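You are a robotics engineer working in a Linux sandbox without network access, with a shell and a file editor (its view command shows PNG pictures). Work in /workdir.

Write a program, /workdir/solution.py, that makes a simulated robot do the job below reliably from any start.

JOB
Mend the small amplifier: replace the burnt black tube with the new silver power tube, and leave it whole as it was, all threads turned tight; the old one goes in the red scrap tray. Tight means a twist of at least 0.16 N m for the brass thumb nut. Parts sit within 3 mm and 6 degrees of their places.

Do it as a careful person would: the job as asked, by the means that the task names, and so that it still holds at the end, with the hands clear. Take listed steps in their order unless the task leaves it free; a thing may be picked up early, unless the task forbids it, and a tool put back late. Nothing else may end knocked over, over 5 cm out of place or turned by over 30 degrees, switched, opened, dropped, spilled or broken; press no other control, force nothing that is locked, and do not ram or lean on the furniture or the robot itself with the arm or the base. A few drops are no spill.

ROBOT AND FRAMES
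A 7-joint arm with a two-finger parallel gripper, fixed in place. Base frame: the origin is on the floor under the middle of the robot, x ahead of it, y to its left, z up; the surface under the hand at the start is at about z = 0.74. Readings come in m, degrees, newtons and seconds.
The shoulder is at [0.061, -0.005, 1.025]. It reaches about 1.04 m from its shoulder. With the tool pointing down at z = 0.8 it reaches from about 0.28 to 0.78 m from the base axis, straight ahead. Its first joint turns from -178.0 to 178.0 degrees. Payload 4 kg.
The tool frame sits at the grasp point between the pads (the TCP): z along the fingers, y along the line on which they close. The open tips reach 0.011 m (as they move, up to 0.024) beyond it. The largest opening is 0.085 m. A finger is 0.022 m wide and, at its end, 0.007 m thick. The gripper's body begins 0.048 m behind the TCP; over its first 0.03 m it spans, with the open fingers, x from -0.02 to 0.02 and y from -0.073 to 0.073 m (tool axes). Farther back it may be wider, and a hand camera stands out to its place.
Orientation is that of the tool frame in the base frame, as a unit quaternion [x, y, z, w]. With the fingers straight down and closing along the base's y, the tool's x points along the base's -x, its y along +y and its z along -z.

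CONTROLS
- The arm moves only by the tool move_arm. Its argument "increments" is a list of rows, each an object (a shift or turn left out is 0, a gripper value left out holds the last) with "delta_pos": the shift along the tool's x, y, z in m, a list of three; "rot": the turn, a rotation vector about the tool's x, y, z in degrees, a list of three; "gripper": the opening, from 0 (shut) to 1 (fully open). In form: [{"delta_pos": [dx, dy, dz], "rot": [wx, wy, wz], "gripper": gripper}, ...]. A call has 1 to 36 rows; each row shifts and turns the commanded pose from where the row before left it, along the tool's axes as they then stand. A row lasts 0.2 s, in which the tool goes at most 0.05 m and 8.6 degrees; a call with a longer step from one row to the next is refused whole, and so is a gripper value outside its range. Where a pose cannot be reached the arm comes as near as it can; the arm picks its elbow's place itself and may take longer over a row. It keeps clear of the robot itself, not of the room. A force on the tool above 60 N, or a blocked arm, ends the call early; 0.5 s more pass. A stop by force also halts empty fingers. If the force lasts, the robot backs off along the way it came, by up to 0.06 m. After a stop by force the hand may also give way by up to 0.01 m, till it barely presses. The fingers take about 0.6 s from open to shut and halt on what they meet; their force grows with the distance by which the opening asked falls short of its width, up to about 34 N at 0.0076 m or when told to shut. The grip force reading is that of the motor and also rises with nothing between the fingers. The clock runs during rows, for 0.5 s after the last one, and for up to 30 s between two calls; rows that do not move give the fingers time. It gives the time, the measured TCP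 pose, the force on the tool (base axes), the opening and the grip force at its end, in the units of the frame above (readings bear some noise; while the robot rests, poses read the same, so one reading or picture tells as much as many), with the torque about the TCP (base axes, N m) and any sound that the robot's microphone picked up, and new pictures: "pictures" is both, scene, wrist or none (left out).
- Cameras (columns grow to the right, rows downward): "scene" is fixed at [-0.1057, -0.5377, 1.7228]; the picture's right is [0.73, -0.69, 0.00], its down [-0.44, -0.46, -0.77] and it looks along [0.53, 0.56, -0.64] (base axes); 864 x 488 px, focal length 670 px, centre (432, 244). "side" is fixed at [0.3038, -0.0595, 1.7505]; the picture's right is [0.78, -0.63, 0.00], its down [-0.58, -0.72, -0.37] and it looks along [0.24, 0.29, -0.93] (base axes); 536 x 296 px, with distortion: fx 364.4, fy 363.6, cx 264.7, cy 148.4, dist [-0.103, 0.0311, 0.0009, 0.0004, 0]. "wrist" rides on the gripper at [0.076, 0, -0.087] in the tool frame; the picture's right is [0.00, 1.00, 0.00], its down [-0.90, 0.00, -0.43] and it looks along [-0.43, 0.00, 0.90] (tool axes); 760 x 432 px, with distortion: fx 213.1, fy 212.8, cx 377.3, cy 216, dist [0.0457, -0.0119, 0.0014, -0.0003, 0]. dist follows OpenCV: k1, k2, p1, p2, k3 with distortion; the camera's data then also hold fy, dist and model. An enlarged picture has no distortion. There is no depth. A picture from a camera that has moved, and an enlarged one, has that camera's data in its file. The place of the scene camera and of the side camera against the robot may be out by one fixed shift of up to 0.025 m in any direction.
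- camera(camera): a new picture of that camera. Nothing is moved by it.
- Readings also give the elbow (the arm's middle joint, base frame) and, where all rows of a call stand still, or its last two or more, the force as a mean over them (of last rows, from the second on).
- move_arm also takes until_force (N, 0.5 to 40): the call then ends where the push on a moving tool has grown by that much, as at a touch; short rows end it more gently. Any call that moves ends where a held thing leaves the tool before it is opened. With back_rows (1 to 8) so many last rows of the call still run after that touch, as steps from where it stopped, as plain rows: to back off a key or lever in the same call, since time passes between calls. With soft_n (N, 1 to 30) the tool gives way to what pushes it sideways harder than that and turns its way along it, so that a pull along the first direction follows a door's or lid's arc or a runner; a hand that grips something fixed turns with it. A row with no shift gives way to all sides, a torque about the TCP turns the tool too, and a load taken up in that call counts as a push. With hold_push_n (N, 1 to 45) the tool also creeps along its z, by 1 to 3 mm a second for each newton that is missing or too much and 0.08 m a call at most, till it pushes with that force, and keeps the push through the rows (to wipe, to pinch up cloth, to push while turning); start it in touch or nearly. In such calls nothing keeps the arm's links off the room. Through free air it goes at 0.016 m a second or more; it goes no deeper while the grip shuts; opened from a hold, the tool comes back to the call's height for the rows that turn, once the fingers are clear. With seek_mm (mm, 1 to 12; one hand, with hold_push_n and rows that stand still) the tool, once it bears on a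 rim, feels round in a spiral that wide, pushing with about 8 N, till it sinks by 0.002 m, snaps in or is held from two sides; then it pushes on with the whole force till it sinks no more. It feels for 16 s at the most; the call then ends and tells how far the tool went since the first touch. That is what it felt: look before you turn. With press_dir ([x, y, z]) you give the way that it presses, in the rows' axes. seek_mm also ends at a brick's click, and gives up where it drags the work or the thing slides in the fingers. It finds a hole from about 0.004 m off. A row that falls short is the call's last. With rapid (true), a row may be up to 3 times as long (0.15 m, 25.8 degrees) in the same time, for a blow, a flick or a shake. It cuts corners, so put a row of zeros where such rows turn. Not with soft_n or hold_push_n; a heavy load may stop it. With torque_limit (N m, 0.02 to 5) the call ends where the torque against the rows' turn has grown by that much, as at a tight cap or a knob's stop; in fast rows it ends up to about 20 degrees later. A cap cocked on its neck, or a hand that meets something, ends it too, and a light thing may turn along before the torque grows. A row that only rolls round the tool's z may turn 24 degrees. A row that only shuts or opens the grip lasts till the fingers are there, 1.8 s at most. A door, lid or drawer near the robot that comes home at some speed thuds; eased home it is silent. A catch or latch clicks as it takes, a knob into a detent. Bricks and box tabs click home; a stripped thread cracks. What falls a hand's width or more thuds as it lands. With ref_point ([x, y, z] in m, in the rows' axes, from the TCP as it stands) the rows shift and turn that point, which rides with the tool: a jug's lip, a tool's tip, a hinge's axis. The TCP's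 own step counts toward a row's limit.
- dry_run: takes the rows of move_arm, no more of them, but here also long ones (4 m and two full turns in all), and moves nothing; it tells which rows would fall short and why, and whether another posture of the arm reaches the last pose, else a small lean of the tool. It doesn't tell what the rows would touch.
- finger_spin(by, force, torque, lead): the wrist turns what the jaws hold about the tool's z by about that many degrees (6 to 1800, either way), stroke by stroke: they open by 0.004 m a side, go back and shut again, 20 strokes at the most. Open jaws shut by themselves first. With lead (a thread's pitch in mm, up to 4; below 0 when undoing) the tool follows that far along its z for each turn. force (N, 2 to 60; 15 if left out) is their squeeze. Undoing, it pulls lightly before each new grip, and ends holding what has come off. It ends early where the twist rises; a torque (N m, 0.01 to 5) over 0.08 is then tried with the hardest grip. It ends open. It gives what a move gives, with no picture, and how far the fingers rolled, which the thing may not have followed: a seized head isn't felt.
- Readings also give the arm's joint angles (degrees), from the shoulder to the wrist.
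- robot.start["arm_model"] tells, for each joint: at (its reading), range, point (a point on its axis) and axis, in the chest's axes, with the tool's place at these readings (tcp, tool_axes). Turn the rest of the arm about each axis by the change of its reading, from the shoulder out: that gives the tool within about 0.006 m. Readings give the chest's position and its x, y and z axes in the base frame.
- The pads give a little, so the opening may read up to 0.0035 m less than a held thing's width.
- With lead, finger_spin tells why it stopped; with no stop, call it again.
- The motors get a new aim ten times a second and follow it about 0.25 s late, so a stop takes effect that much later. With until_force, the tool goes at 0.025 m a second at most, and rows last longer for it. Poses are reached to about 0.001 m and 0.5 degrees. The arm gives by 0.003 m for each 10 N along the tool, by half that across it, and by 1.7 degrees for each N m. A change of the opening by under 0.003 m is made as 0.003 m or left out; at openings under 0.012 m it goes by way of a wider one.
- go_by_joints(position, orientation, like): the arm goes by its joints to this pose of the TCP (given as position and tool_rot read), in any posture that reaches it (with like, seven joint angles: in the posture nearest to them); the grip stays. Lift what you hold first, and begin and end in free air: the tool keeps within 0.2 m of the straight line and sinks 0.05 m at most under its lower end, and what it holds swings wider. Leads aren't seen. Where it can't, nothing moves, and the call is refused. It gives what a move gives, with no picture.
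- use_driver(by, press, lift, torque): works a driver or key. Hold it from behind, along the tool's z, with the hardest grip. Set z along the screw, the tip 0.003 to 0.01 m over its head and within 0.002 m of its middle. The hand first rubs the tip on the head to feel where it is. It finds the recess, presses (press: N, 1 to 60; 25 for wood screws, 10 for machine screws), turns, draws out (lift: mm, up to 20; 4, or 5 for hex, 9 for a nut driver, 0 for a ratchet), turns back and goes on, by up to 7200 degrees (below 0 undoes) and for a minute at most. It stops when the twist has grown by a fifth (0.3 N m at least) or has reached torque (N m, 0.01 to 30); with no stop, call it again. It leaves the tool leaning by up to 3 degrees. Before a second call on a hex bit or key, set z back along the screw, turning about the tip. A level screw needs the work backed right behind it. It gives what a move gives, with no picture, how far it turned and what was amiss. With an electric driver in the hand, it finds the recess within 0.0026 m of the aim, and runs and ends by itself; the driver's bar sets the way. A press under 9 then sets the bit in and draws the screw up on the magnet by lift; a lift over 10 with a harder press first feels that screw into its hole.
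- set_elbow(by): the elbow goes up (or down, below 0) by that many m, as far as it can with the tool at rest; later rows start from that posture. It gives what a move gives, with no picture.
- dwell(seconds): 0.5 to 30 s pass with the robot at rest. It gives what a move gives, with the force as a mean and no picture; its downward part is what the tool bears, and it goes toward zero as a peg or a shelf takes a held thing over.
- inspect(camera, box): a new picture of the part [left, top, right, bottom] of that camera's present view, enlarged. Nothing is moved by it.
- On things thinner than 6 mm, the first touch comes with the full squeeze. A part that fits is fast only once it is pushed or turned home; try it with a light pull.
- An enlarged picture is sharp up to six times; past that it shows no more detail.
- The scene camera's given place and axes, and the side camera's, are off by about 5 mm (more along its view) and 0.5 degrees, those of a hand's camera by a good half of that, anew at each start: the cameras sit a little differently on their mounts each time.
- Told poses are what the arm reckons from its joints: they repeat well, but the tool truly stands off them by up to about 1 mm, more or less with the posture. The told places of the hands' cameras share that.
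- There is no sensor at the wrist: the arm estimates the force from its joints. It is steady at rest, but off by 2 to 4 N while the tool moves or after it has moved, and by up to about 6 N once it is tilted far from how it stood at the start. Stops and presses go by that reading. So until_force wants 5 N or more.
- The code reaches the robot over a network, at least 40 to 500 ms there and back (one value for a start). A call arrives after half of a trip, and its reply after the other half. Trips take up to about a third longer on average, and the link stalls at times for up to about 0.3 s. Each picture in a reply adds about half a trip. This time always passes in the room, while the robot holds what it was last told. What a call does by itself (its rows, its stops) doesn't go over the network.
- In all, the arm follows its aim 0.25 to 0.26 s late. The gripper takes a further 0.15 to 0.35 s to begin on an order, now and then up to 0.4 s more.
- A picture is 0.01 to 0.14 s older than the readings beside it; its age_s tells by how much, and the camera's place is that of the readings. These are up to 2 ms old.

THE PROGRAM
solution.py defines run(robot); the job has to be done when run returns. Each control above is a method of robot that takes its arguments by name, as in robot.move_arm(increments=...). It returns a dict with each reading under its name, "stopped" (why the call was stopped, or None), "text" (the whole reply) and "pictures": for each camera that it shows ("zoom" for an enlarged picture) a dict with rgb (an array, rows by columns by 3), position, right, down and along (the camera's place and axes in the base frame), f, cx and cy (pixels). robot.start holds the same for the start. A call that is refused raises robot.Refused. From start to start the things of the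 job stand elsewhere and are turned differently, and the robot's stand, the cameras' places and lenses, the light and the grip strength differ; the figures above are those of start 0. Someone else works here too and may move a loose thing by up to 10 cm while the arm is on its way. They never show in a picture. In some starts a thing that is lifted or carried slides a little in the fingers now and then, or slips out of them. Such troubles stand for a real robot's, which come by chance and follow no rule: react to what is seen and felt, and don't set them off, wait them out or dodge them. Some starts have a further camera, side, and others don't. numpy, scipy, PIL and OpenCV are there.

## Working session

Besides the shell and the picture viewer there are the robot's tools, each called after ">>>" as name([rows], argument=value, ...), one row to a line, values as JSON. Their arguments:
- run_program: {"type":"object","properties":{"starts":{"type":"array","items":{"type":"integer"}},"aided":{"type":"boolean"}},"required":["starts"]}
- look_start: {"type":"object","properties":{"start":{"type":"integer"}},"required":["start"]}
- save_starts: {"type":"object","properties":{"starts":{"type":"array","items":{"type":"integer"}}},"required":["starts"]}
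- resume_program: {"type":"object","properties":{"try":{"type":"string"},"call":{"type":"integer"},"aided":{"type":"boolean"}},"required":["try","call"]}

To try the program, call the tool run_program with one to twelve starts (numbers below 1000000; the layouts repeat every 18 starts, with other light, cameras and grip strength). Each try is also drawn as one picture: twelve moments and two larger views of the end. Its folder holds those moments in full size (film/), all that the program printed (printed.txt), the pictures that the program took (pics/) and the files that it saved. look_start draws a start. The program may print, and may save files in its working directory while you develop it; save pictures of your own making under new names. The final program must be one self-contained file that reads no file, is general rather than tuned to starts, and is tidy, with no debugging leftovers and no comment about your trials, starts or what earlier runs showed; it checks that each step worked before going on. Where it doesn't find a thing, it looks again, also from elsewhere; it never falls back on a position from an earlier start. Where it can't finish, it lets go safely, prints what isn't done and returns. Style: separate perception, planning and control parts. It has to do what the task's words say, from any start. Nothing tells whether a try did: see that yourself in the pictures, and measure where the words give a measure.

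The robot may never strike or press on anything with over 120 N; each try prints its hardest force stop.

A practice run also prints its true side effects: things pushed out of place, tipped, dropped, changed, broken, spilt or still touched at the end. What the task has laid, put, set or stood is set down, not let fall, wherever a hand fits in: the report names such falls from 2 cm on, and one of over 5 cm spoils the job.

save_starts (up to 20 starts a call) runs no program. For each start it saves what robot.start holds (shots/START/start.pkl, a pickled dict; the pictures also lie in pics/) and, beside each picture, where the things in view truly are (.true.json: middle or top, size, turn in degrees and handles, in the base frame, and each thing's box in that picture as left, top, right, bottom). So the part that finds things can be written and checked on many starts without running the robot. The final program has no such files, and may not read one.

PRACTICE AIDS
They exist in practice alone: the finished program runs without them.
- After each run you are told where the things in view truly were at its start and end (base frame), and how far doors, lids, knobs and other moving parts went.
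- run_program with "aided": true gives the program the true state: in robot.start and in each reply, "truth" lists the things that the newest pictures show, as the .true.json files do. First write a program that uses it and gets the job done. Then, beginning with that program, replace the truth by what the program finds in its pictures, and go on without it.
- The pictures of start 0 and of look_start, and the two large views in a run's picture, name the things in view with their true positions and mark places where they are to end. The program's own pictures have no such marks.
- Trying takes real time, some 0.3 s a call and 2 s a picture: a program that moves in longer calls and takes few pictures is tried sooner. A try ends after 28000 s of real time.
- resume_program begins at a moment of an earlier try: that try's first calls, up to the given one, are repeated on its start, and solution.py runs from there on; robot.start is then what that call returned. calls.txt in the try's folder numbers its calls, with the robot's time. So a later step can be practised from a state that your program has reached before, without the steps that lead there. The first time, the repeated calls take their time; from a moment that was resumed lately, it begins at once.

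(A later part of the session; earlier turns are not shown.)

```bash
cd /workdir; cat src/40_control.py; sed -n 1,330p src/50_job.py
```

```text
# ======================================================================================
# Control
# ======================================================================================

class Arm:
    """Moves the hand through poses. aim is where the hand was last sent, pose where it is."""

    def __init__(self, robot):
        self.robot = robot
        self.read(robot.start)
        self.aim = self.pose

    def read(self, reply):
        self.pose = pose_of(reply['position'], Rotation.from_quat(reply['tool_rot']).as_matrix())
        self.opening, self.joints = reply['gripper_width'], np.array(reply['joint angles'])
        self.stopped = reply['stopped'] or ('out of reach' if 'out of reach' in reply['text'] else None)
        self.heard = str(reply.get('heard', ''))

    def follow(self, poses, pace=0.035, turn=8.0, **options):
        """Go through poses, or set the opening where a number stands among them. False if stopped early."""
        rows, aims = [], [self.aim]
        for target in poses:
            if np.isscalar(target):
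                rows.append({'gripper': float(np.clip(target / FULL_OPENING, 0, 1))})
                aims.append(aims[-1])
                continue
            start, step = aims[-1], step_between(aims[-1], target)
            count = max(1, int(np.ceil(max(np.linalg.norm(step[:3]) / pace, np.linalg.norm(step[3:]) / turn) - 1e-6)))
            for index in range(1, count + 1):
                aims.append(start @ motion(step * index / count))
                row = step_between(*aims[-2:])
                rows.append({'delta_pos': row[:3].tolist(), 'rot': row[3:].tolist()})
        for chunk in np.array_split(np.arange(len(rows)), (len(rows) + 35) // 36):
            self.read(self.robot.move_arm(increments=[rows[index] for index in chunk], **options))
            if self.stopped:
                self.aim = self.pose
                if 'left the tool' in self.stopped:
                    raise Trouble('the load slipped out of the fingers')
                return False
        self.aim = aims[-1]
        return True

    def move(self, poses, **options):
        """Like follow, in free air: a stop is trouble."""
        if not self.follow(poses, **options):
            raise Trouble(f'the arm was stopped: {self.stopped}')

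    def rest(self):
        self.read(self.robot.dwell(seconds=1.0))
        self.aim = self.pose

    def shut(self):
        self.follow([0.0])

    def release(self, opening):
        """Open the fingers; the robot then holds the hand where it stands."""
        self.follow([opening])
        self.aim = self.pose

    def correct(self, target, gain=1.0):
        """Go to a target, taking out a share of the error that friction has left."""
        self.aim = self.aim @ motion(gain * step_between(self.aim, self.pose))
        self.move([target], pace=0.01)

    def home_in(self, target, points, tolerance=0.0005):
        """Sink the last millimetres to a target until points (tool frame) are sideways on their marks."""
        for index, height in enumerate(2 * (0.0045, 0.003, 0.0015, 0.0)):
            self.correct(raised(target, height), 0.4 if index else 0.8)
            miss = np.linalg.norm((carry(self.pose, points) - carry(target, points))[:, :2], axis=1).max()
            if height < 0.002 and miss < tolerance:
                break

    def feel(self, distance, force, pace=0.002):
        """Go straight up by distance (down, if below 0) until the push grows by force. True if it did."""
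        start = self.aim
        if self.follow([raised(start, distance)], pace=pace, until_force=force):
            return False
        self.aim = raised(start, self.pose[2, 3] - start[2, 3])
        return True

    def go_by_joints(self, pose, joints):
        quaternion = Rotation.from_matrix(pose[:3, :3]).as_quat()
        self.read(self.robot.go_by_joints(position=pose[:3, 3].tolist(), orientation=quaternion.tolist(), like=joints.tolist()))
        self.aim = self.pose

    def raise_elbow(self):
        if abs(self.joints[2]) > 35:
            self.read(self.robot.set_elbow(by=0.3))
            self.aim = self.pose

    def seek(self, force):
        """Feel round for a hole below the held thing, which bears on its rim, and push it in."""
        self.read(self.robot.move_arm(increments=[{}] * 3, hold_push_n=force, seek_mm=5, press_dir=(-self.pose[2, :3]).tolist()))
        self.aim = self.pose

    def spin_tight(self, torque):
        """Turn the nut between the fingers until it resists with torque. True if it did."""
        self.read(self.robot.finger_spin(by=720, force=30, torque=torque, lead=PITCH * 1000))
        self.aim = self.pose
        return 'torque asked' in str(self.stopped)


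class Camera:
    """Takes pictures with the hand camera. mount is its pose in the tool frame."""

    def __init__(self, robot, arm):
        self.robot, self.arm = robot, arm
        self.lens = Picture(robot.start['pictures']['wrist'])
        self.mount = self.told_mount = np.linalg.inv(arm.pose) @ self.lens.pose

    def picture(self, data):
        return HandPicture(data, self.arm.pose, self.mount, self.arm.opening)

    def wide(self):
        return self.picture(self.robot.camera(camera='wrist')['pictures']['wrist'])

    def close(self, points, border=0.012):
        """An enlarged picture of some points with a border around them."""
        around = (points[:, None] + border * np.vstack([np.eye(3)[:2], -np.eye(3)[:2]])).reshape(-1, 3)
        pixels = np.clip(self.lens.project(around, self.arm.pose @ self.mount), 0, self.lens.size)
        half = self.lens.size / 2 * np.clip((np.ptp(pixels, axis=0) / self.lens.size).max(), 1 / 6, 1)
        middle = np.clip((pixels.min(axis=0) + pixels.max(axis=0)) / 2, half, self.lens.size - half)
        box = np.rint(np.r_[middle - half, middle + half]).astype(int).tolist()
        return self.picture(self.robot.inspect(camera='wrist', box=box)['pictures']['zoom'])

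    def of(self, shape, pose, border=0.012):
        return self.close(carry(pose, shape.outline(UP)[:, :3]), border)


# ======================================================================================
# The job: looking about
# ======================================================================================

ATTEMPTS = 4
WIDE_BERTH, NARROW_BERTH = 0.014, 0.006     # how far the hand and its load keep off things on their way
# Views are x, y, z, heading and lean of the tool in the amplifier's frame.
OVERVIEWS = [(-0.04, -0.01, 0.31, -180), (-0.08, -0.17, 0.24, -180), (-0.08, 0.15, 0.24, -180), (-0.12, -0.05, 0.27, -90), (-0.12, 0.05, 0.27, -270)]
TOP_VIEWS = [(0, 0, 0.26, -180), (0, 0, 0.2, -180), (0, 0, 0.2, -270), (0, 0, 0.245, -270, -40),
             (0, 0, 0.26, -90), (0, 0, 0.245, -90, -40), (0, 0, 0.2, -90)]


class Survey:
    """Keeps track of the things, and takes the hand camera to where it sees them."""

    def __init__(self, robot):
        self.robot, self.arm = robot, Arm(robot)
        self.camera, self.layout = Camera(robot, self.arm), Layout(Kinematics(robot.start))
        self.first_picture = self.camera.picture(robot.start['pictures']['wrist'])
        self.nuts = {1: Thing('left nut', NUT, 0.0235), -1: Thing('right nut', NUT, 0.0235)}
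        self.tubes = {1: Thing('left tube', TUBE, 0.0295), -1: Thing('right tube', TUBE, 0.0295)}
        self.cage, self.keeper = Thing('cage', CAGE, 0.048), Thing('keeper bar', KEEPER, 0.0335)
        self.new_tube, self.tray, self.stand = Thing('silver tube', TUBE, 0.0295), Thing('scrap tray', TRAY), Thing('stand', STAND)
        self.layout.things = [*self.nuts.values(), *self.tubes.values(), self.cage, self.keeper, self.new_tube, self.tray, self.stand]
        self.mounted = set()            # the things that sit on their studs or in their sockets
        self.held = self.grip = None    # the thing in the fingers, and its pose in the tool frame
        self.burnt_side = None          # 1 for the left, -1 for the right

    def seat(self, thing):
        """The pose of a part in its place on the amplifier."""
        for side in (1, -1):
            if thing is self.nuts[side]:
                return self.layout.at(0, side * STUD_Y, NUT_TOP)
            if thing is self.tubes[side]:
                return self.layout.at(0, side * SOCKET_Y, SOCKET_TOP, -90 * side, -90)
        return self.layout.at(0, 0, CAGE_TOP if thing is self.cage else KEEPER_TOP, -90)

    def enter_parts(self):
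        self.mounted = {*self.nuts.values(), *self.tubes.values(), self.cage, self.keeper}
        for thing in self.mounted:
            thing.pose = self.seat(thing)

    def lose(self, thing, last_pose):
        """Note that a thing is no longer where it was."""
        thing.pose, thing.last_pose = None, last_pose
        self.mounted.discard(thing)

    def bulk(self, opening=None):
        """Points on the hand and its load, in the tool frame."""
        points = [hand_skin(round(width, 3)) for width in (self.arm.opening, opening) if width is not None]
        return np.vstack(points + ([carry(self.grip, self.held.skin)] if self.held else []))

    def travel(self, target, opening=None, berth=WIDE_BERTH):
        """Take the hand and its load over everything to a target."""
        self.arm.raise_elbow()
        self.arm.aim = self.arm.pose
        path = self.layout.path(self.arm.pose, self.arm.joints[6], target, self.bulk(opening), berth)
        self.arm.move(path[:1] + ([] if opening is None else [opening]) + path[1:], pace=0.022 if self.held else 0.035)

    def view_from(self, *view):
        opening = None if self.held else FULL_OPENING
        target = self.layout.within_reach(self.layout.tool_at(*view))
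        self.travel(raised(target, self.layout.lift(target, self.bulk(opening), NARROW_BERTH, self.layout.blocks())), opening)

    def view_over(self, thing):
        x, y, z = self.layout.local(thing.pose)[:3, 3]
        self.view_from(x - 0.03, y, z + 0.09, -180)

    def find_amplifier(self):
        """Look down from near the robot, first where the first pictures suggest, until the nuts show."""
        pictures = self.robot.start['pictures']
        guess = find_board([Picture(data) for name, data in pictures.items() if name != 'wrist'] + [self.first_picture])
        first = np.clip(np.degrees(np.arctan2(guess[1, 3], guess[0, 3])), -50, 50)
        for bearing in (first, first / 3, -45, 0, 35):
            ahead = frame((0, 0, BOARD_LEVEL), bearing)
            lookout = ahead @ tool_pose((0.47, 0, 0.37), -180, 32)
            self.arm.go_by_joints(lookout, self.layout.kinematics.solve(lookout))
            rough, _ = find_around(self.camera.wide(), LID, [ahead @ frame((0.6, 0, 0))], 0.25)
            lid, score = find_near(self.camera.of(LID, rough, 0.04), LID, rough)
            if score > LID.likely:
                away = lid[:3, 0] @ lid[:3, 3] > 0
                self.layout.amplifier = frame((*lid[:2, 3], BOARD_LEVEL), yaw_of(lid) + (0 if away else 180))
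                self.enter_parts()
                return
        raise Trouble('the amplifier was not found')

    def measure_amplifier(self):
        """See the nuts from all sides, which tells both the amplifier's place and the camera's."""
        sightings, miss = [], np.inf
        for view in TOP_VIEWS:
            self.view_from(*view)
            lid = self.layout.at(0, 0, NUT_TOP)
            picture = self.camera.of(LID, lid, 0.004)
            lid, _ = find_near(picture, LID, lid, 0.01, (0.01, 0.01, 0.005, 0, 0, 5))
            for side in (1, -1):
                nut, score = find_near(picture, NUT, lid @ frame((0, side * STUD_Y, 0)), 0.002, AFLOAT)
                if score > LIKELY:
                    sightings.append((picture, (0, side * STUD_Y, NUT_TOP), picture.project(nut[:3, 3])))
            if len(sightings) >= 2:
                rough = raised(lid, BOARD_LEVEL - lid[2, 3])
                self.camera.mount, self.layout.amplifier, miss = calibrate(sightings, self.camera.told_mount, rough)
        if len(sightings) < 8 or miss > 0.001:
            raise Trouble('the nuts were not seen well enough')
        self.enter_parts()

    def past_load(self, picture):
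        """A picture without the held thing and what it hides."""
        if self.held:
            picture.hide(carry(self.arm.pose @ self.grip, self.held.skin))
        return picture

    def fit_lying(self, picture, thing, pose):
        """The pose of a thing that lies near a guess, and its likeness."""
        aslant = thing.shape is KEEPER and pose[2, 2] < 0.99
        pose, score = find_near(picture, thing.shape, pose, 0.012, ASKEW if aslant else LYING)
        if thing.shape is KEEPER and not aslant and thing not in self.mounted:
            propped, propped_score = find_propped(picture, KEEPER, pose)
            if propped[2, 2] < 0.99 and propped_score > score + 0.06:
                return propped, propped_score
        if thing.shape is TUBE:
            pose, score = find_near(picture, TUBE, self.layout.settled(thing, pose))
            tone = glass_tone(picture, pose)
            is_the_other = tone < 0.9 if thing is self.new_tube else tone > 1.35
            score *= not is_the_other
        return pose, score

    def pick_out(self, picture, thing):
        """The likeliest pose of a loose thing in an overview, and its likeness."""
        def allowed(pose):
            return self.layout.rests(thing, pose) and self.layout.in_view(picture.pose[:3, 3], thing, pose)

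        for twin in self.layout.things:
            if twin is not thing and twin.shape is thing.shape and twin.pose is not None:
                picture.hide(carry(twin.pose, twin.skin))
        grounds = [self.layout.at(x, y, 0) for x in (-0.13, 0.07) for y in (-0.22, -0.01, 0.2)]
        if thing.shape in (NUT, KEEPER, TUBE):
            grounds.append(self.layout.at(0.03, 0, CHASSIS_TOP))
        if thing.shape is NUT and self.cage.pose is not None:
            grounds.append(self.cage.pose)
        pose, score = find_around(picture, thing.shape, grounds, 0.11, allowed)
        return self.fit_lying(picture, thing, pose) if score > LIKELY and thing.shape in (KEEPER, TUBE) else (pose, score)

    def search(self, things):
        """Look over the whole board, from further places as long as a thing has not shown clearly."""
        scores = {thing: thing.shape.likely for thing in things}
        for thing in things:
            thing.pose = None
        for view in OVERVIEWS:
            self.view_from(*view)
            board = carry(self.layout.amplifier, corners(*np.transpose([BOARD_X, BOARD_Y, (0, 0)])))
            picture = self.past_load(self.camera.close(board, 0.05))
            for thing in things:
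                pose, score = self.pick_out(picture, thing) if scores[thing] < SURE else (None, 0.0)
                if score > scores[thing]:
                    thing.pose, scores[thing] = pose, score
            if min(scores.values()) >= SURE:
                break
        for thing in things:
            if thing.pose is None and thing is not self.stand:
                raise Trouble(f'the {thing.name} was not found')
            if thing.shape.period == 180 and thing.last_pose is not None and thing.pose[:3, 0] @ thing.last_pose[:3, 0] < 0:
                thing.pose = thing.pose @ frame(yaw=180)

    def locate(self, thing):
        """Find a lost thing. A part may have dropped back onto the studs or into its socket."""
        if thing is self.held or thing.pose is not None:
            return
        if thing in (self.cage, self.keeper, *self.tubes.values()):
            side = next((side for side, tube in self.tubes.items() if tube is thing), 0)
            self.view_from(0, side * 0.105, 0.185, side * 90 - 180)
            seat = self.seat(thing)
            pose, score = find_perched(self.camera.of(thing.shape, seat, 0.025), thing.shape, seat)
            if score > LIKELY:
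                thing.pose = pose
                self.mounted.add(thing)
                return
        self.search([thing])

    def confirm(self, thing):
        """Look again at a thing below the hand. True if it is still where it was thought to be."""
        before = thing.pose
        pose, score = self.fit_lying(self.past_load(self.camera.of(thing.shape, before, 0.018)), thing, before)
        if score > thing.shape.likely:
            thing.pose = pose
            return np.linalg.norm(pose[:3, 3] - before[:3, 3]) < 0.005
        if thing not in self.mounted:
            self.lose(thing, before)
        return thing in self.mounted

    def find_stud(self, side):
        """The tip of a stud, as seen from where the hand is; its reckoned place if it does not show."""
        expected = self.layout.at(0, side * STUD_Y, STUD_TOP)
        pose, score = find_near(self.camera.of(STUD, expected), STUD, expected, 0.003, (0.002, 0.002, 0.0002, 0, 0, 0))
        return pose[:3, 3] if score > FAINT else expected[:3, 3]

    def measure_studs(self, heading):
        """Look at the studs past the held part, and set the amplifier's frame by them."""
        self.view_from(-0.075, 0.055 * np.sin(np.radians(heading)), STUD_TOP + 0.04 + self.held.shape.rest, heading)
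        left, right = self.find_stud(1), self.find_stud(-1)
        if abs(np.linalg.norm(left - right) - 2 * STUD_Y) < 0.001:
            middle = np.r_[(left + right)[:2] / 2, self.layout.amplifier[2, 3]]
            self.layout.amplifier = frame(middle, np.degrees(np.arctan2(*(left - right)[1::-1])) - 90)

    def find_burnt_tube(self):
        for view in TOP_VIEWS[1:]:
            self.view_from(*view)
            picture = self.camera.close(np.vstack([carry(tube.pose, tube.skin) for tube in self.tubes.values()]))
            brightness = {side: dome_brightness(picture, tube.pose) for side, tube in self.tubes.items()}
            side = min(brightness, key=brightness.get)
            if brightness[-side] + 5 > 2 * (brightness[side] + 5):
                self.burnt_side, self.tubes[side].name = side, 'black tube'
                return
        raise Trouble('neither tube looks burnt')

    def tray_is_filled(self):
        self.locate(self.tray)
        self.view_over(self.tray)
        return covered_share(self.camera.of(TRAY, self.tray.pose), self.tray.pose) > 0.12

    def fingers_are_on(self, thing):
        return abs(self.arm.opening - thing.width) < 0.004

    def check_grip(self):
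        """Measure how the held thing sits in the fingers, and give its pose."""
        thing, expected = self.held, self.arm.pose @ self.grip
        if not self.fingers_are_on(thing):
            raise Trouble(f'the {thing.name} is not in the fingers')
        pose, score = find_in_fingers(self.camera.of(thing.shape, expected, 0.014), thing.shape, expected)
        if score > FAINT:
            self.grip = np.linalg.inv(self.arm.pose) @ pose
        return self.arm.pose @ self.grip


# ======================================================================================
# The job: taking, setting down and fitting
# ======================================================================================

HOVER = 0.04            # over a grasp, with the finger tips above the thing
PROBES = [(0, 0), (0, 0), (1, 0), (-1, 0), (0, 1), (0, -1), (1, 1), (-1, -1), (1, -1), (-1, 1), (2, 0), (-2, 0)]


class Handling(Survey):
    """Moves single things."""

    def tool_for(self, pose):
        return pose @ np.linalg.inv(self.grip)

    def hold(self, thing):
        self.held, thing.pose = thing, None
        self.mounted.discard(thing)

    def let_go(self, pose, spare=0.014):
        self.arm.release(min(self.held.width + spare, self.held.widest_opening(np.linalg.inv(self.grip))))
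        self.held.pose, self.held = pose, None

    def reach_for(self, thing, grasps, berth):
        """Hover over a thing, following it if it has been moved. Gives the grasp, or None if none has room."""
        for _ in range(ATTEMPTS + 1):
            self.locate(thing)
            grasp, opening = self.layout.grasp(thing, grasps)
            if grasp is None:
                return None
            self.travel(raised(thing.pose @ grasp, HOVER), opening, berth)
            self.arm.raise_elbow()
            if self.confirm(thing) and self.layout.has_room(thing, grasp, opening):
                return grasp
        raise Trouble(f'the {thing.name} does not stay in one place')

    def close_on(self, thing, grasp, height=HOVER):
        """Come down from a height over a grasp and shut the fingers."""
        target = thing.pose @ grasp
        self.arm.correct(raised(target, height - 0.006))
        self.arm.correct(raised(target, height - 0.008), 0.4)
        if self.arm.feel(0.008 - height, 9, 0.005):
            raise Trouble(f'the fingers met something over the {thing.name}')
        self.arm.correct(target, 0.4)
        error = step_between(target, self.arm.pose) * (1, 0, 1, 0, 1, 0)
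        self.arm.shut()
        if not self.fingers_are_on(thing):
            self.arm.release(thing.width + 0.012)
            self.lose(thing, thing.pose)
            raise Trouble(f'the fingers did not close on the {thing.name}')
        self.grip = np.linalg.inv(grasp @ motion(error))
        if not thing.shape.period:
            self.grip = self.grip @ frame(yaw=stance_of(grasp)[0])

    def draw_up(self, thing, way, force):
        """Lift what the fingers have shut on; leave it where it was if it holds back with more than force."""
        level = self.arm.pose[2, 3]
        if self.arm.feel(way, force, 0.004):
            self.arm.feel(level - self.arm.pose[2, 3], force, 0.004)
            self.arm.release(thing.width + 0.011)
            raise Trouble(f'the {thing.name} did not come up')

    def take_if_room(self, thing, grasps, berth=WIDE_BERTH):
        """Pick up a thing. False if the hand has no room for any of the grasps."""
        grasp = self.reach_for(thing, grasps, berth)
        if grasp is None:
            return False
        self.close_on(thing, grasp)
        self.draw_up(thing, max(0.01, self.layout.lift(thing.pose, thing.skin, 0.004, CHASSIS)), 18)
        self.hold(thing)
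        self.check_grip()
        return True

    def take(self, thing, favourites=(), berth=WIDE_BERTH):
        choices = [*favourites, *GRASPS[thing.shape]], AWKWARD_GRASPS.get(thing.shape, [])
        if self.held is thing or any(self.take_if_room(thing, grasps, berth) for grasps in choices):
            return
        self.view_over(thing)
        self.confirm(thing)
        raise Trouble(f'the hand has no room around the {thing.name}')

    def take_by(self, thing, grasps, lay):
        """Take a thing in one of some grasps; as long as there is no room for them, lay it elsewhere first."""
        for _ in range(ATTEMPTS):
            if self.held is not thing and self.take_if_room(thing, grasps):
                return
            self.take(thing)
            lay()
        raise Trouble(f'the {thing.name} cannot be taken so that it goes in')

    def set_down(self, pose, spare=0.014, height=0.02, berth=WIDE_BERTH):
        """Lower the held thing to a pose, or until it or the finger tips bear there, let go and draw back."""
        self.travel(raised(self.tool_for(pose), height), berth=berth)
        self.check_grip()
        self.arm.correct(raised(self.tool_for(pose), height - 0.003))
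        if not self.arm.feel(0.012 - height, 8, 0.005):
            self.arm.feel(-0.013, 5.5)
```

```bash
cd /workdir; sed -n 331,700p src/50_job.py
```

```text
        if not self.fingers_are_on(self.held) or (self.arm.pose @ self.grip)[2, 3] > pose[2, 3] + 0.015:
            raise Trouble(f'the {self.held.name} did not come to rest in its place')
        self.let_go(pose, spare)
        self.arm.move([raised(self.arm.aim, HOVER)], pace=0.02)

    def lay(self, pose, **options):
        """Set the held thing down and see where it has come to lie."""
        thing = self.held
        self.set_down(pose, **options)
        self.confirm(thing)
        if thing.pose is None:
            raise Trouble(f'the {thing.name} does not lie where it was set down')

    def park(self, wish, yaws=(0, 90, -90, 180), next_grasps=()):
        """Set the held thing down on the board near a wished (x, y), with room for the first of some grasps that allows it."""
        grasp = np.linalg.inv(self.grip)
        for next_grasp in (*next_grasps, grasp):
            pose = self.layout.board_place(self.held, [next_grasp, grasp], wish, yaws)
            if pose is not None:
                return self.lay(pose)
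        raise Trouble(f'there is no room on the board for the {self.held.name}')

    def engage(self, pose, entry, marks):
        """Bring the held part's holes (marks) over the studs and a little way onto them.

        pose is where the part will sit, entry how far above that it first meets a stud.
        """
        for along, across in PROBES:
            self.check_grip()
            sideways = self.arm.pose[:3, 1]
            target = raised(shifted(pose, 0.0011 * (across * sideways + along * np.cross(sideways, UP))), entry + 0.0015)
            self.arm.home_in(self.tool_for(target), carry(self.grip, marks))
            stopped = self.arm.feel(-0.0055, 6, 0.001)
            sunk = (carry(target, marks) - carry(self.check_grip(), marks))[:, 2].min()
            if sunk > (0.0042 if stopped else 0.0032):
                return
            self.arm.move([raised(self.arm.aim, 0.009)], pace=0.004)
        raise Trouble(f'the {self.held.name} did not go into its place')

    def is_fast(self):
        """Whether the thing in the fingers withstands a light pull. If it does not, it has been lifted."""
        gripping = self.arm.aim
        fast = self.arm.feel(0.008, 7, 0.001)
        if fast:
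            self.arm.move([gripping])
        return fast


# ======================================================================================
# The job: its steps
# ======================================================================================

STROKE = 220.0                      # one turn of the wrist on a nut
ADVANCE = PITCH * STROKE / 360      # and the nut's way in it
TIGHT = 0.27                        # N m asked for, with room for the wrist's rough reading
PUSH_HOME = 26                      # N on a tube


class Job(Handling):

    # ---- the nuts ----

    def rise(self, nut):
        return nut.pose[2, 3] - self.seat(nut)[2, 3]

    def over_stud(self, stud, height, roll):
        """The tool around a stud, its finger tips by height over their lowest; roll counts from the wrist's middle."""
        position = np.r_[stud[:2], self.layout.amplifier[2, 3] + NUT_TOP + NUT_GRASP_HEIGHT + height]
        return tool_pose(position, self.layout.kinematics.bearing(position) - 180 + roll)

    def come_to_nut(self, nut, roll):
        target = self.over_stud(nut.pose[:3, 3], 0.0, roll)
        self.travel(raised(target, 0.025), nut.width + 0.012)
        self.arm.correct(raised(target, 0.018))
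        if self.arm.feel(-0.018, 9, 0.005):
            raise Trouble(f'the fingers met something over the {nut.name}')
        self.arm.correct(target)

    def wind(self, nut, height, roll):
        """Open around a nut and roll the wrist back."""
        kinematics, target = self.layout.kinematics, self.over_stud(nut.pose[:3, 3], height, roll)
        self.arm.release(nut.width + 0.01)
        turn = kinematics.heading(target, roll) - kinematics.heading(self.arm.pose, self.arm.joints[6])
        self.arm.move([self.arm.aim @ frame(yaw=-turn * share) for share in np.linspace(0, 1, int(abs(turn) / 23) + 2)[1:]], turn=23.5)
        self.arm.correct(target, 0.7)

    def stroke(self, nut, way):
        """Wind the wrist back, grip and turn the nut: way is 1 to undo it, -1 to do it up."""
        self.wind(nut, ADVANCE * (0.5 - way / 2), -way * STROKE / 2)
        turn = [self.over_stud(nut.pose[:3, 3], ADVANCE * (0.5 + way * share), way * STROKE * share) for share in np.linspace(-0.4, 0.5, 10)]
        self.arm.shut()
        if not self.fingers_are_on(nut):
            self.arm.release(nut.width + 0.01)
            self.lose(nut, nut.pose)
            raise Trouble(f'the {nut.name} is not on its stud')
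        self.arm.move(turn, turn=23.5)
        nut.pose = raised(nut.pose, way * ADVANCE)

    def comes_off(self, nut):
        """Pull lightly at a nut after a stroke, and keep it in hand if it is free."""
        depth = self.arm.pose[2, 3] - nut.pose[2, 3]
        if self.is_fast():
            return False
        self.grip = np.linalg.inv(tool_pose((0, 0, depth), 0))
        self.hold(nut)
        return True

    def unscrew(self, nut):
        self.come_to_nut(nut, -STROKE / 2)
        while self.rise(nut) < STUD_TOP - CAGE_TOP:
            self.stroke(nut, 1)
            if self.rise(nut) > THREAD and self.comes_off(nut):
                return
        raise Trouble(f'the {nut.name} does not come off')

    def on_cage(self, side):
        """Where a nut lies while it is off."""
        return self.cage.pose @ frame((-side * 0.028, 0, NUT.rest))

    def remove_nut(self, side):
        nut = self.nuts[side]
        if nut in self.mounted:
            self.unscrew(nut)
        self.take(nut)
        self.lay(self.on_cage(side), height=0.016, berth=NARROW_BERTH)

    def start_nut(self, side):
        """Set a nut on its stud and turn it until it has taken the thread."""
        nut, entry = self.nuts[side], STUD_TOP - CAGE_TOP
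        hand = self.over_stud(self.seat(nut)[:3, 3], HOVER, STROKE / 2)
        self.travel(hand, None if self.held else nut.width + 0.016)
        pose = frame(np.r_[self.find_stud(side)[:2], self.seat(nut)[2, 3]], stance_of(hand)[0])
        self.take(nut, berth=NARROW_BERTH)
        self.travel(raised(self.tool_for(pose), entry + 0.008), berth=NARROW_BERTH)
        self.engage(pose, entry, np.array([(0, 0, -NUT.rest)]))
        self.arm.feel(-0.005, 5, 0.001)
        around = np.linalg.inv(pose) @ self.arm.aim
        self.arm.move([pose @ frame((0, 0, -ADVANCE * share), -STROKE * share) @ around for share in np.linspace(0, 1, 30)[1:]])
        if self.check_grip()[2, 3] > pose[2, 3] + THREAD + 0.002:
            raise Trouble(f'the {nut.name} did not go over its stud')
        self.let_go(raised(pose, THREAD - ADVANCE), 0.01)
        self.mounted.add(nut)
        for _ in range(2):
            self.stroke(nut, -1)
        if self.comes_off(nut):
            raise Trouble(f'the {nut.name} did not take the thread')

    def fasten_nut(self, side):
        nut = self.nuts[side]
        if nut in self.mounted:
            self.come_to_nut(nut, STROKE / 2)
        else:
            self.start_nut(side)
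        while self.rise(nut) > ADVANCE:
            self.stroke(nut, -1)
        for _ in range(ATTEMPTS):
            self.wind(nut, ADVANCE, 90)
            if self.arm.spin_tight(TIGHT):
                break
        else:
            raise Trouble(f'the {nut.name} does not get tight')
        self.arm.move([nut.width + 0.016, raised(self.arm.aim, 0.03)])
        pose, score = find_near(self.camera.of(NUT, nut.pose), NUT, raised(nut.pose, -self.rise(nut)), 0.004, AFLOAT)
        if score > NUT.likely and pose[2, 3] > self.seat(nut)[2, 3] + 0.0035:
            nut.pose = pose
            self.unscrew(nut)
            raise Trouble(f'the {nut.name} bound before it was down')

    # ---- the cage and the keeper bar ----

    def take_cage(self):
        self.take(self.cage)
        for nut in self.nuts.values():
            nut.pose = None

    def enter_nuts(self):
        for side, nut in self.nuts.items():
            nut.pose = self.on_cage(side)

    def remove_cage(self):
        self.take_cage()
        self.park((-0.13, 0.17), (-90, 0, 180, 90))
        self.enter_nuts()

    def lay_keeper(self):
        side = -self.burnt_side
        ledge = self.layout.ledge_place(self.keeper, self.grip, side)
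        if ledge is None:
            self.park((0.0, side * 0.23), next_grasps=KEEPER_GRASPS[2:])
        else:
            self.lay(ledge)

    def remove_keeper(self):
        self.take(self.keeper, [on_keeper(-self.burnt_side)])
        self.lay_keeper()

    def refit(self, thing, plate):
        """Put the held part back over the studs; plate is the thickness of its top."""
        self.measure_studs(stance_of(self.layout.local(self.tool_for(self.seat(thing))))[0])
        pose = self.seat(thing)
        proud = STUD_TOP - self.layout.local(pose)[2, 3]
        clear, entry = proud + thing.shape.rest + 0.008, proud + plate
        self.travel(raised(self.tool_for(pose), clear + 0.008))
        self.check_grip()
        self.arm.correct(raised(self.tool_for(pose), clear))
        if self.arm.feel(entry + 0.007 - clear, 8, 0.005):
            raise Trouble(f'the {thing.name} met something on its way down')
        self.engage(pose, entry, np.array([(x, 0, 0) for x in (-STUD_Y, STUD_Y)]))
        self.arm.feel(-entry - 0.002, 9, 0.002)
        if np.abs(carry(self.check_grip(), thing.skin) - carry(pose, thing.skin))[:, 2].max() > 0.003:
            raise Trouble(f'the {thing.name} did not come down to its seat')
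        self.let_go(pose)
        self.mounted.add(thing)

    def refit_keeper(self):
        self.take_by(self.keeper, KEEPER_GRASPS, self.lay_keeper)
        self.refit(self.keeper, KEEPER.rest)

    def refit_cage(self):
        self.take_cage()
        self.refit(self.cage, 0.002)
        self.enter_nuts()

    # ---- the tubes ----

    def pull_tube(self, tube):
        tube.pose = self.layout.socket_place(tube, np.linalg.inv(SOCKET_GRASP), self.burnt_side)
        self.travel(raised(tube.pose @ SOCKET_GRASP, 0.075), tube.width + SOCKET_SPARE)
        self.arm.raise_elbow()
        self.close_on(tube, SOCKET_GRASP, 0.075)
        self.draw_up(tube, SPIGOT + 0.012, 35)
        if 'pop' not in self.arm.heard and self.is_fast():
            self.arm.release(tube.width + SOCKET_SPARE)
            raise Trouble(f'the {tube.name} did not leave its socket')
        self.hold(tube)

    def scrap_tube(self):
        tube = self.tubes[self.burnt_side]
        if tube not in (self.held, *self.mounted) and self.tray_is_filled():
            return
        self.locate(tube)
        if tube in self.mounted:
            self.pull_tube(tube)
        self.take(tube)
        for _ in range(ATTEMPTS):
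            self.locate(self.tray)
            self.travel(raised(self.tool_for(self.layout.tray_place(tube, self.grip, self.tray)), 0.075))
            if self.confirm(self.tray):
                break
        else:
            raise Trouble('the scrap tray does not stay in one place')
        self.check_grip()
        self.set_down(self.layout.tray_place(tube, self.grip, self.tray), TRAY_SPARE, 0.035)
        if not self.tray_is_filled():
            tube.pose = None
            raise Trouble(f'the {tube.name} is not in the scrap tray')

    def lay_new_tube(self):
        self.park((-0.09, -0.12), (180, -135, 135, -150, 150, -120, 120, -90, 90, -45, 45, 0), [SOCKET_GRASP, GRASPS[TUBE][0]])

    def secure_new_tube(self):
        """Move the silver tube if it lies so near the edge that the work could shake it off."""
        tube = self.new_tube
        self.locate(tube)
        if self.held is tube or self.layout.may_roll_off(tube.pose) and self.take_if_room(tube, [SOCKET_GRASP, *GRASPS[TUBE]]):
            self.lay_new_tube()

    def push_home(self, tube, pose):
        """Sink the held tube into the socket below it, feeling for the hole if need be, until it snaps in."""
        def on_rim():
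            return (self.arm.pose @ self.grip)[2, 3] > pose[2, 3] + 0.6 * SPIGOT

        self.arm.feel(-SPIGOT - 0.013, 6)
        if on_rim():
            self.arm.seek(PUSH_HOME)
        if on_rim():
            raise Trouble(f'the {tube.name} did not find its socket')
        if 'snap' not in self.arm.heard:
            self.arm.feel(-0.025, PUSH_HOME, 0.001)
        if 'snap' not in self.arm.heard:
            self.arm.move([self.arm.pose])
            if not self.is_fast():
                raise Trouble(f'the {tube.name} did not go home')

    def fit_tube(self):
        tube, side = self.new_tube, self.burnt_side
        self.tubes[side] = tube
        self.locate(tube)
        if tube in self.mounted:
            self.pull_tube(tube)
        else:
            self.take_by(tube, [SOCKET_GRASP], self.lay_new_tube)
        self.travel(raised(self.tool_for(self.layout.socket_place(tube, self.grip, side)), 0.11))
        self.arm.raise_elbow()
        self.check_grip()
        pose = self.layout.socket_place(tube, self.grip, side)
        self.arm.correct(raised(self.tool_for(pose), 0.11))
        if self.arm.feel(SPIGOT + 0.017 - 0.11, 8, 0.005):
            raise Trouble(f'the {tube.name} met something over its socket')
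        self.arm.home_in(raised(self.tool_for(pose), SPIGOT + 0.01), carry(self.grip, np.array([(-SPIGOT, 0, 0)])))
        self.push_home(tube, pose)
        self.let_go(pose, SOCKET_SPARE)
        self.mounted.add(tube)

    # ---- the whole ----

    def withdraw(self):
        self.view_from(-0.1, 0, 0.3, -180)

    def steps(self):
        return [('find the amplifier', self.find_amplifier),
                ('measure the amplifier', self.measure_amplifier),
                ('find the tray and the silver tube', lambda: self.search([self.tray, self.stand, self.new_tube])),
                ('keep the silver tube from rolling off', self.secure_new_tube),
                ('take off the left nut', lambda: self.remove_nut(1)),
                ('take off the right nut', lambda: self.remove_nut(-1)),
                ('take off the cage', self.remove_cage),
                ('tell the burnt tube', self.find_burnt_tube),
                ('take off the keeper bar', self.remove_keeper),
                ('put the black tube in the scrap tray', self.scrap_tube),
                ('fit the silver tube', self.fit_tube),
                ('put back the keeper bar', self.refit_keeper),
                ('put back the cage', self.refit_cage),
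                ('tighten the right nut', lambda: self.fasten_nut(-1)),
                ('tighten the left nut', lambda: self.fasten_nut(1)),
                ('withdraw', self.withdraw)]

    def recover(self):
        """Let things come to rest, and note one that has left the fingers."""
        self.arm.rest()
        if self.held and not self.fingers_are_on(self.held):
            self.lose(self.held, self.arm.pose @ self.grip)
            self.held = None

    def attempt(self, title, step):
        for _ in range(ATTEMPTS + 2):
            try:
                step()
                return True
            except (Trouble, self.robot.Refused) as trouble:
                print(f'{title}: {trouble}')
                self.recover()
        return False

    def stand_back(self):
        """Lay down what is held, on the board or else on whatever is below, and take the hand away."""
        if self.held and not self.attempt('lay down what is held', lambda: self.held and self.park((-0.11, 0.0))):
            self.arm.feel(-0.3, 6, 0.005)
            self.let_go(self.arm.pose @ self.grip)
        if self.layout.amplifier is not None:
            self.attempt('withdraw', self.withdraw)

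    def run(self):
        steps = self.steps()
        for index, (title, step) in enumerate(steps):
            if not self.attempt(title, step):
                self.stand_back()
                print('Not done: ' + '; '.join(title for title, _ in steps[index:]))
                return
        print('The amplifier is mended.')


def run(robot):
    Job(robot).run()
```

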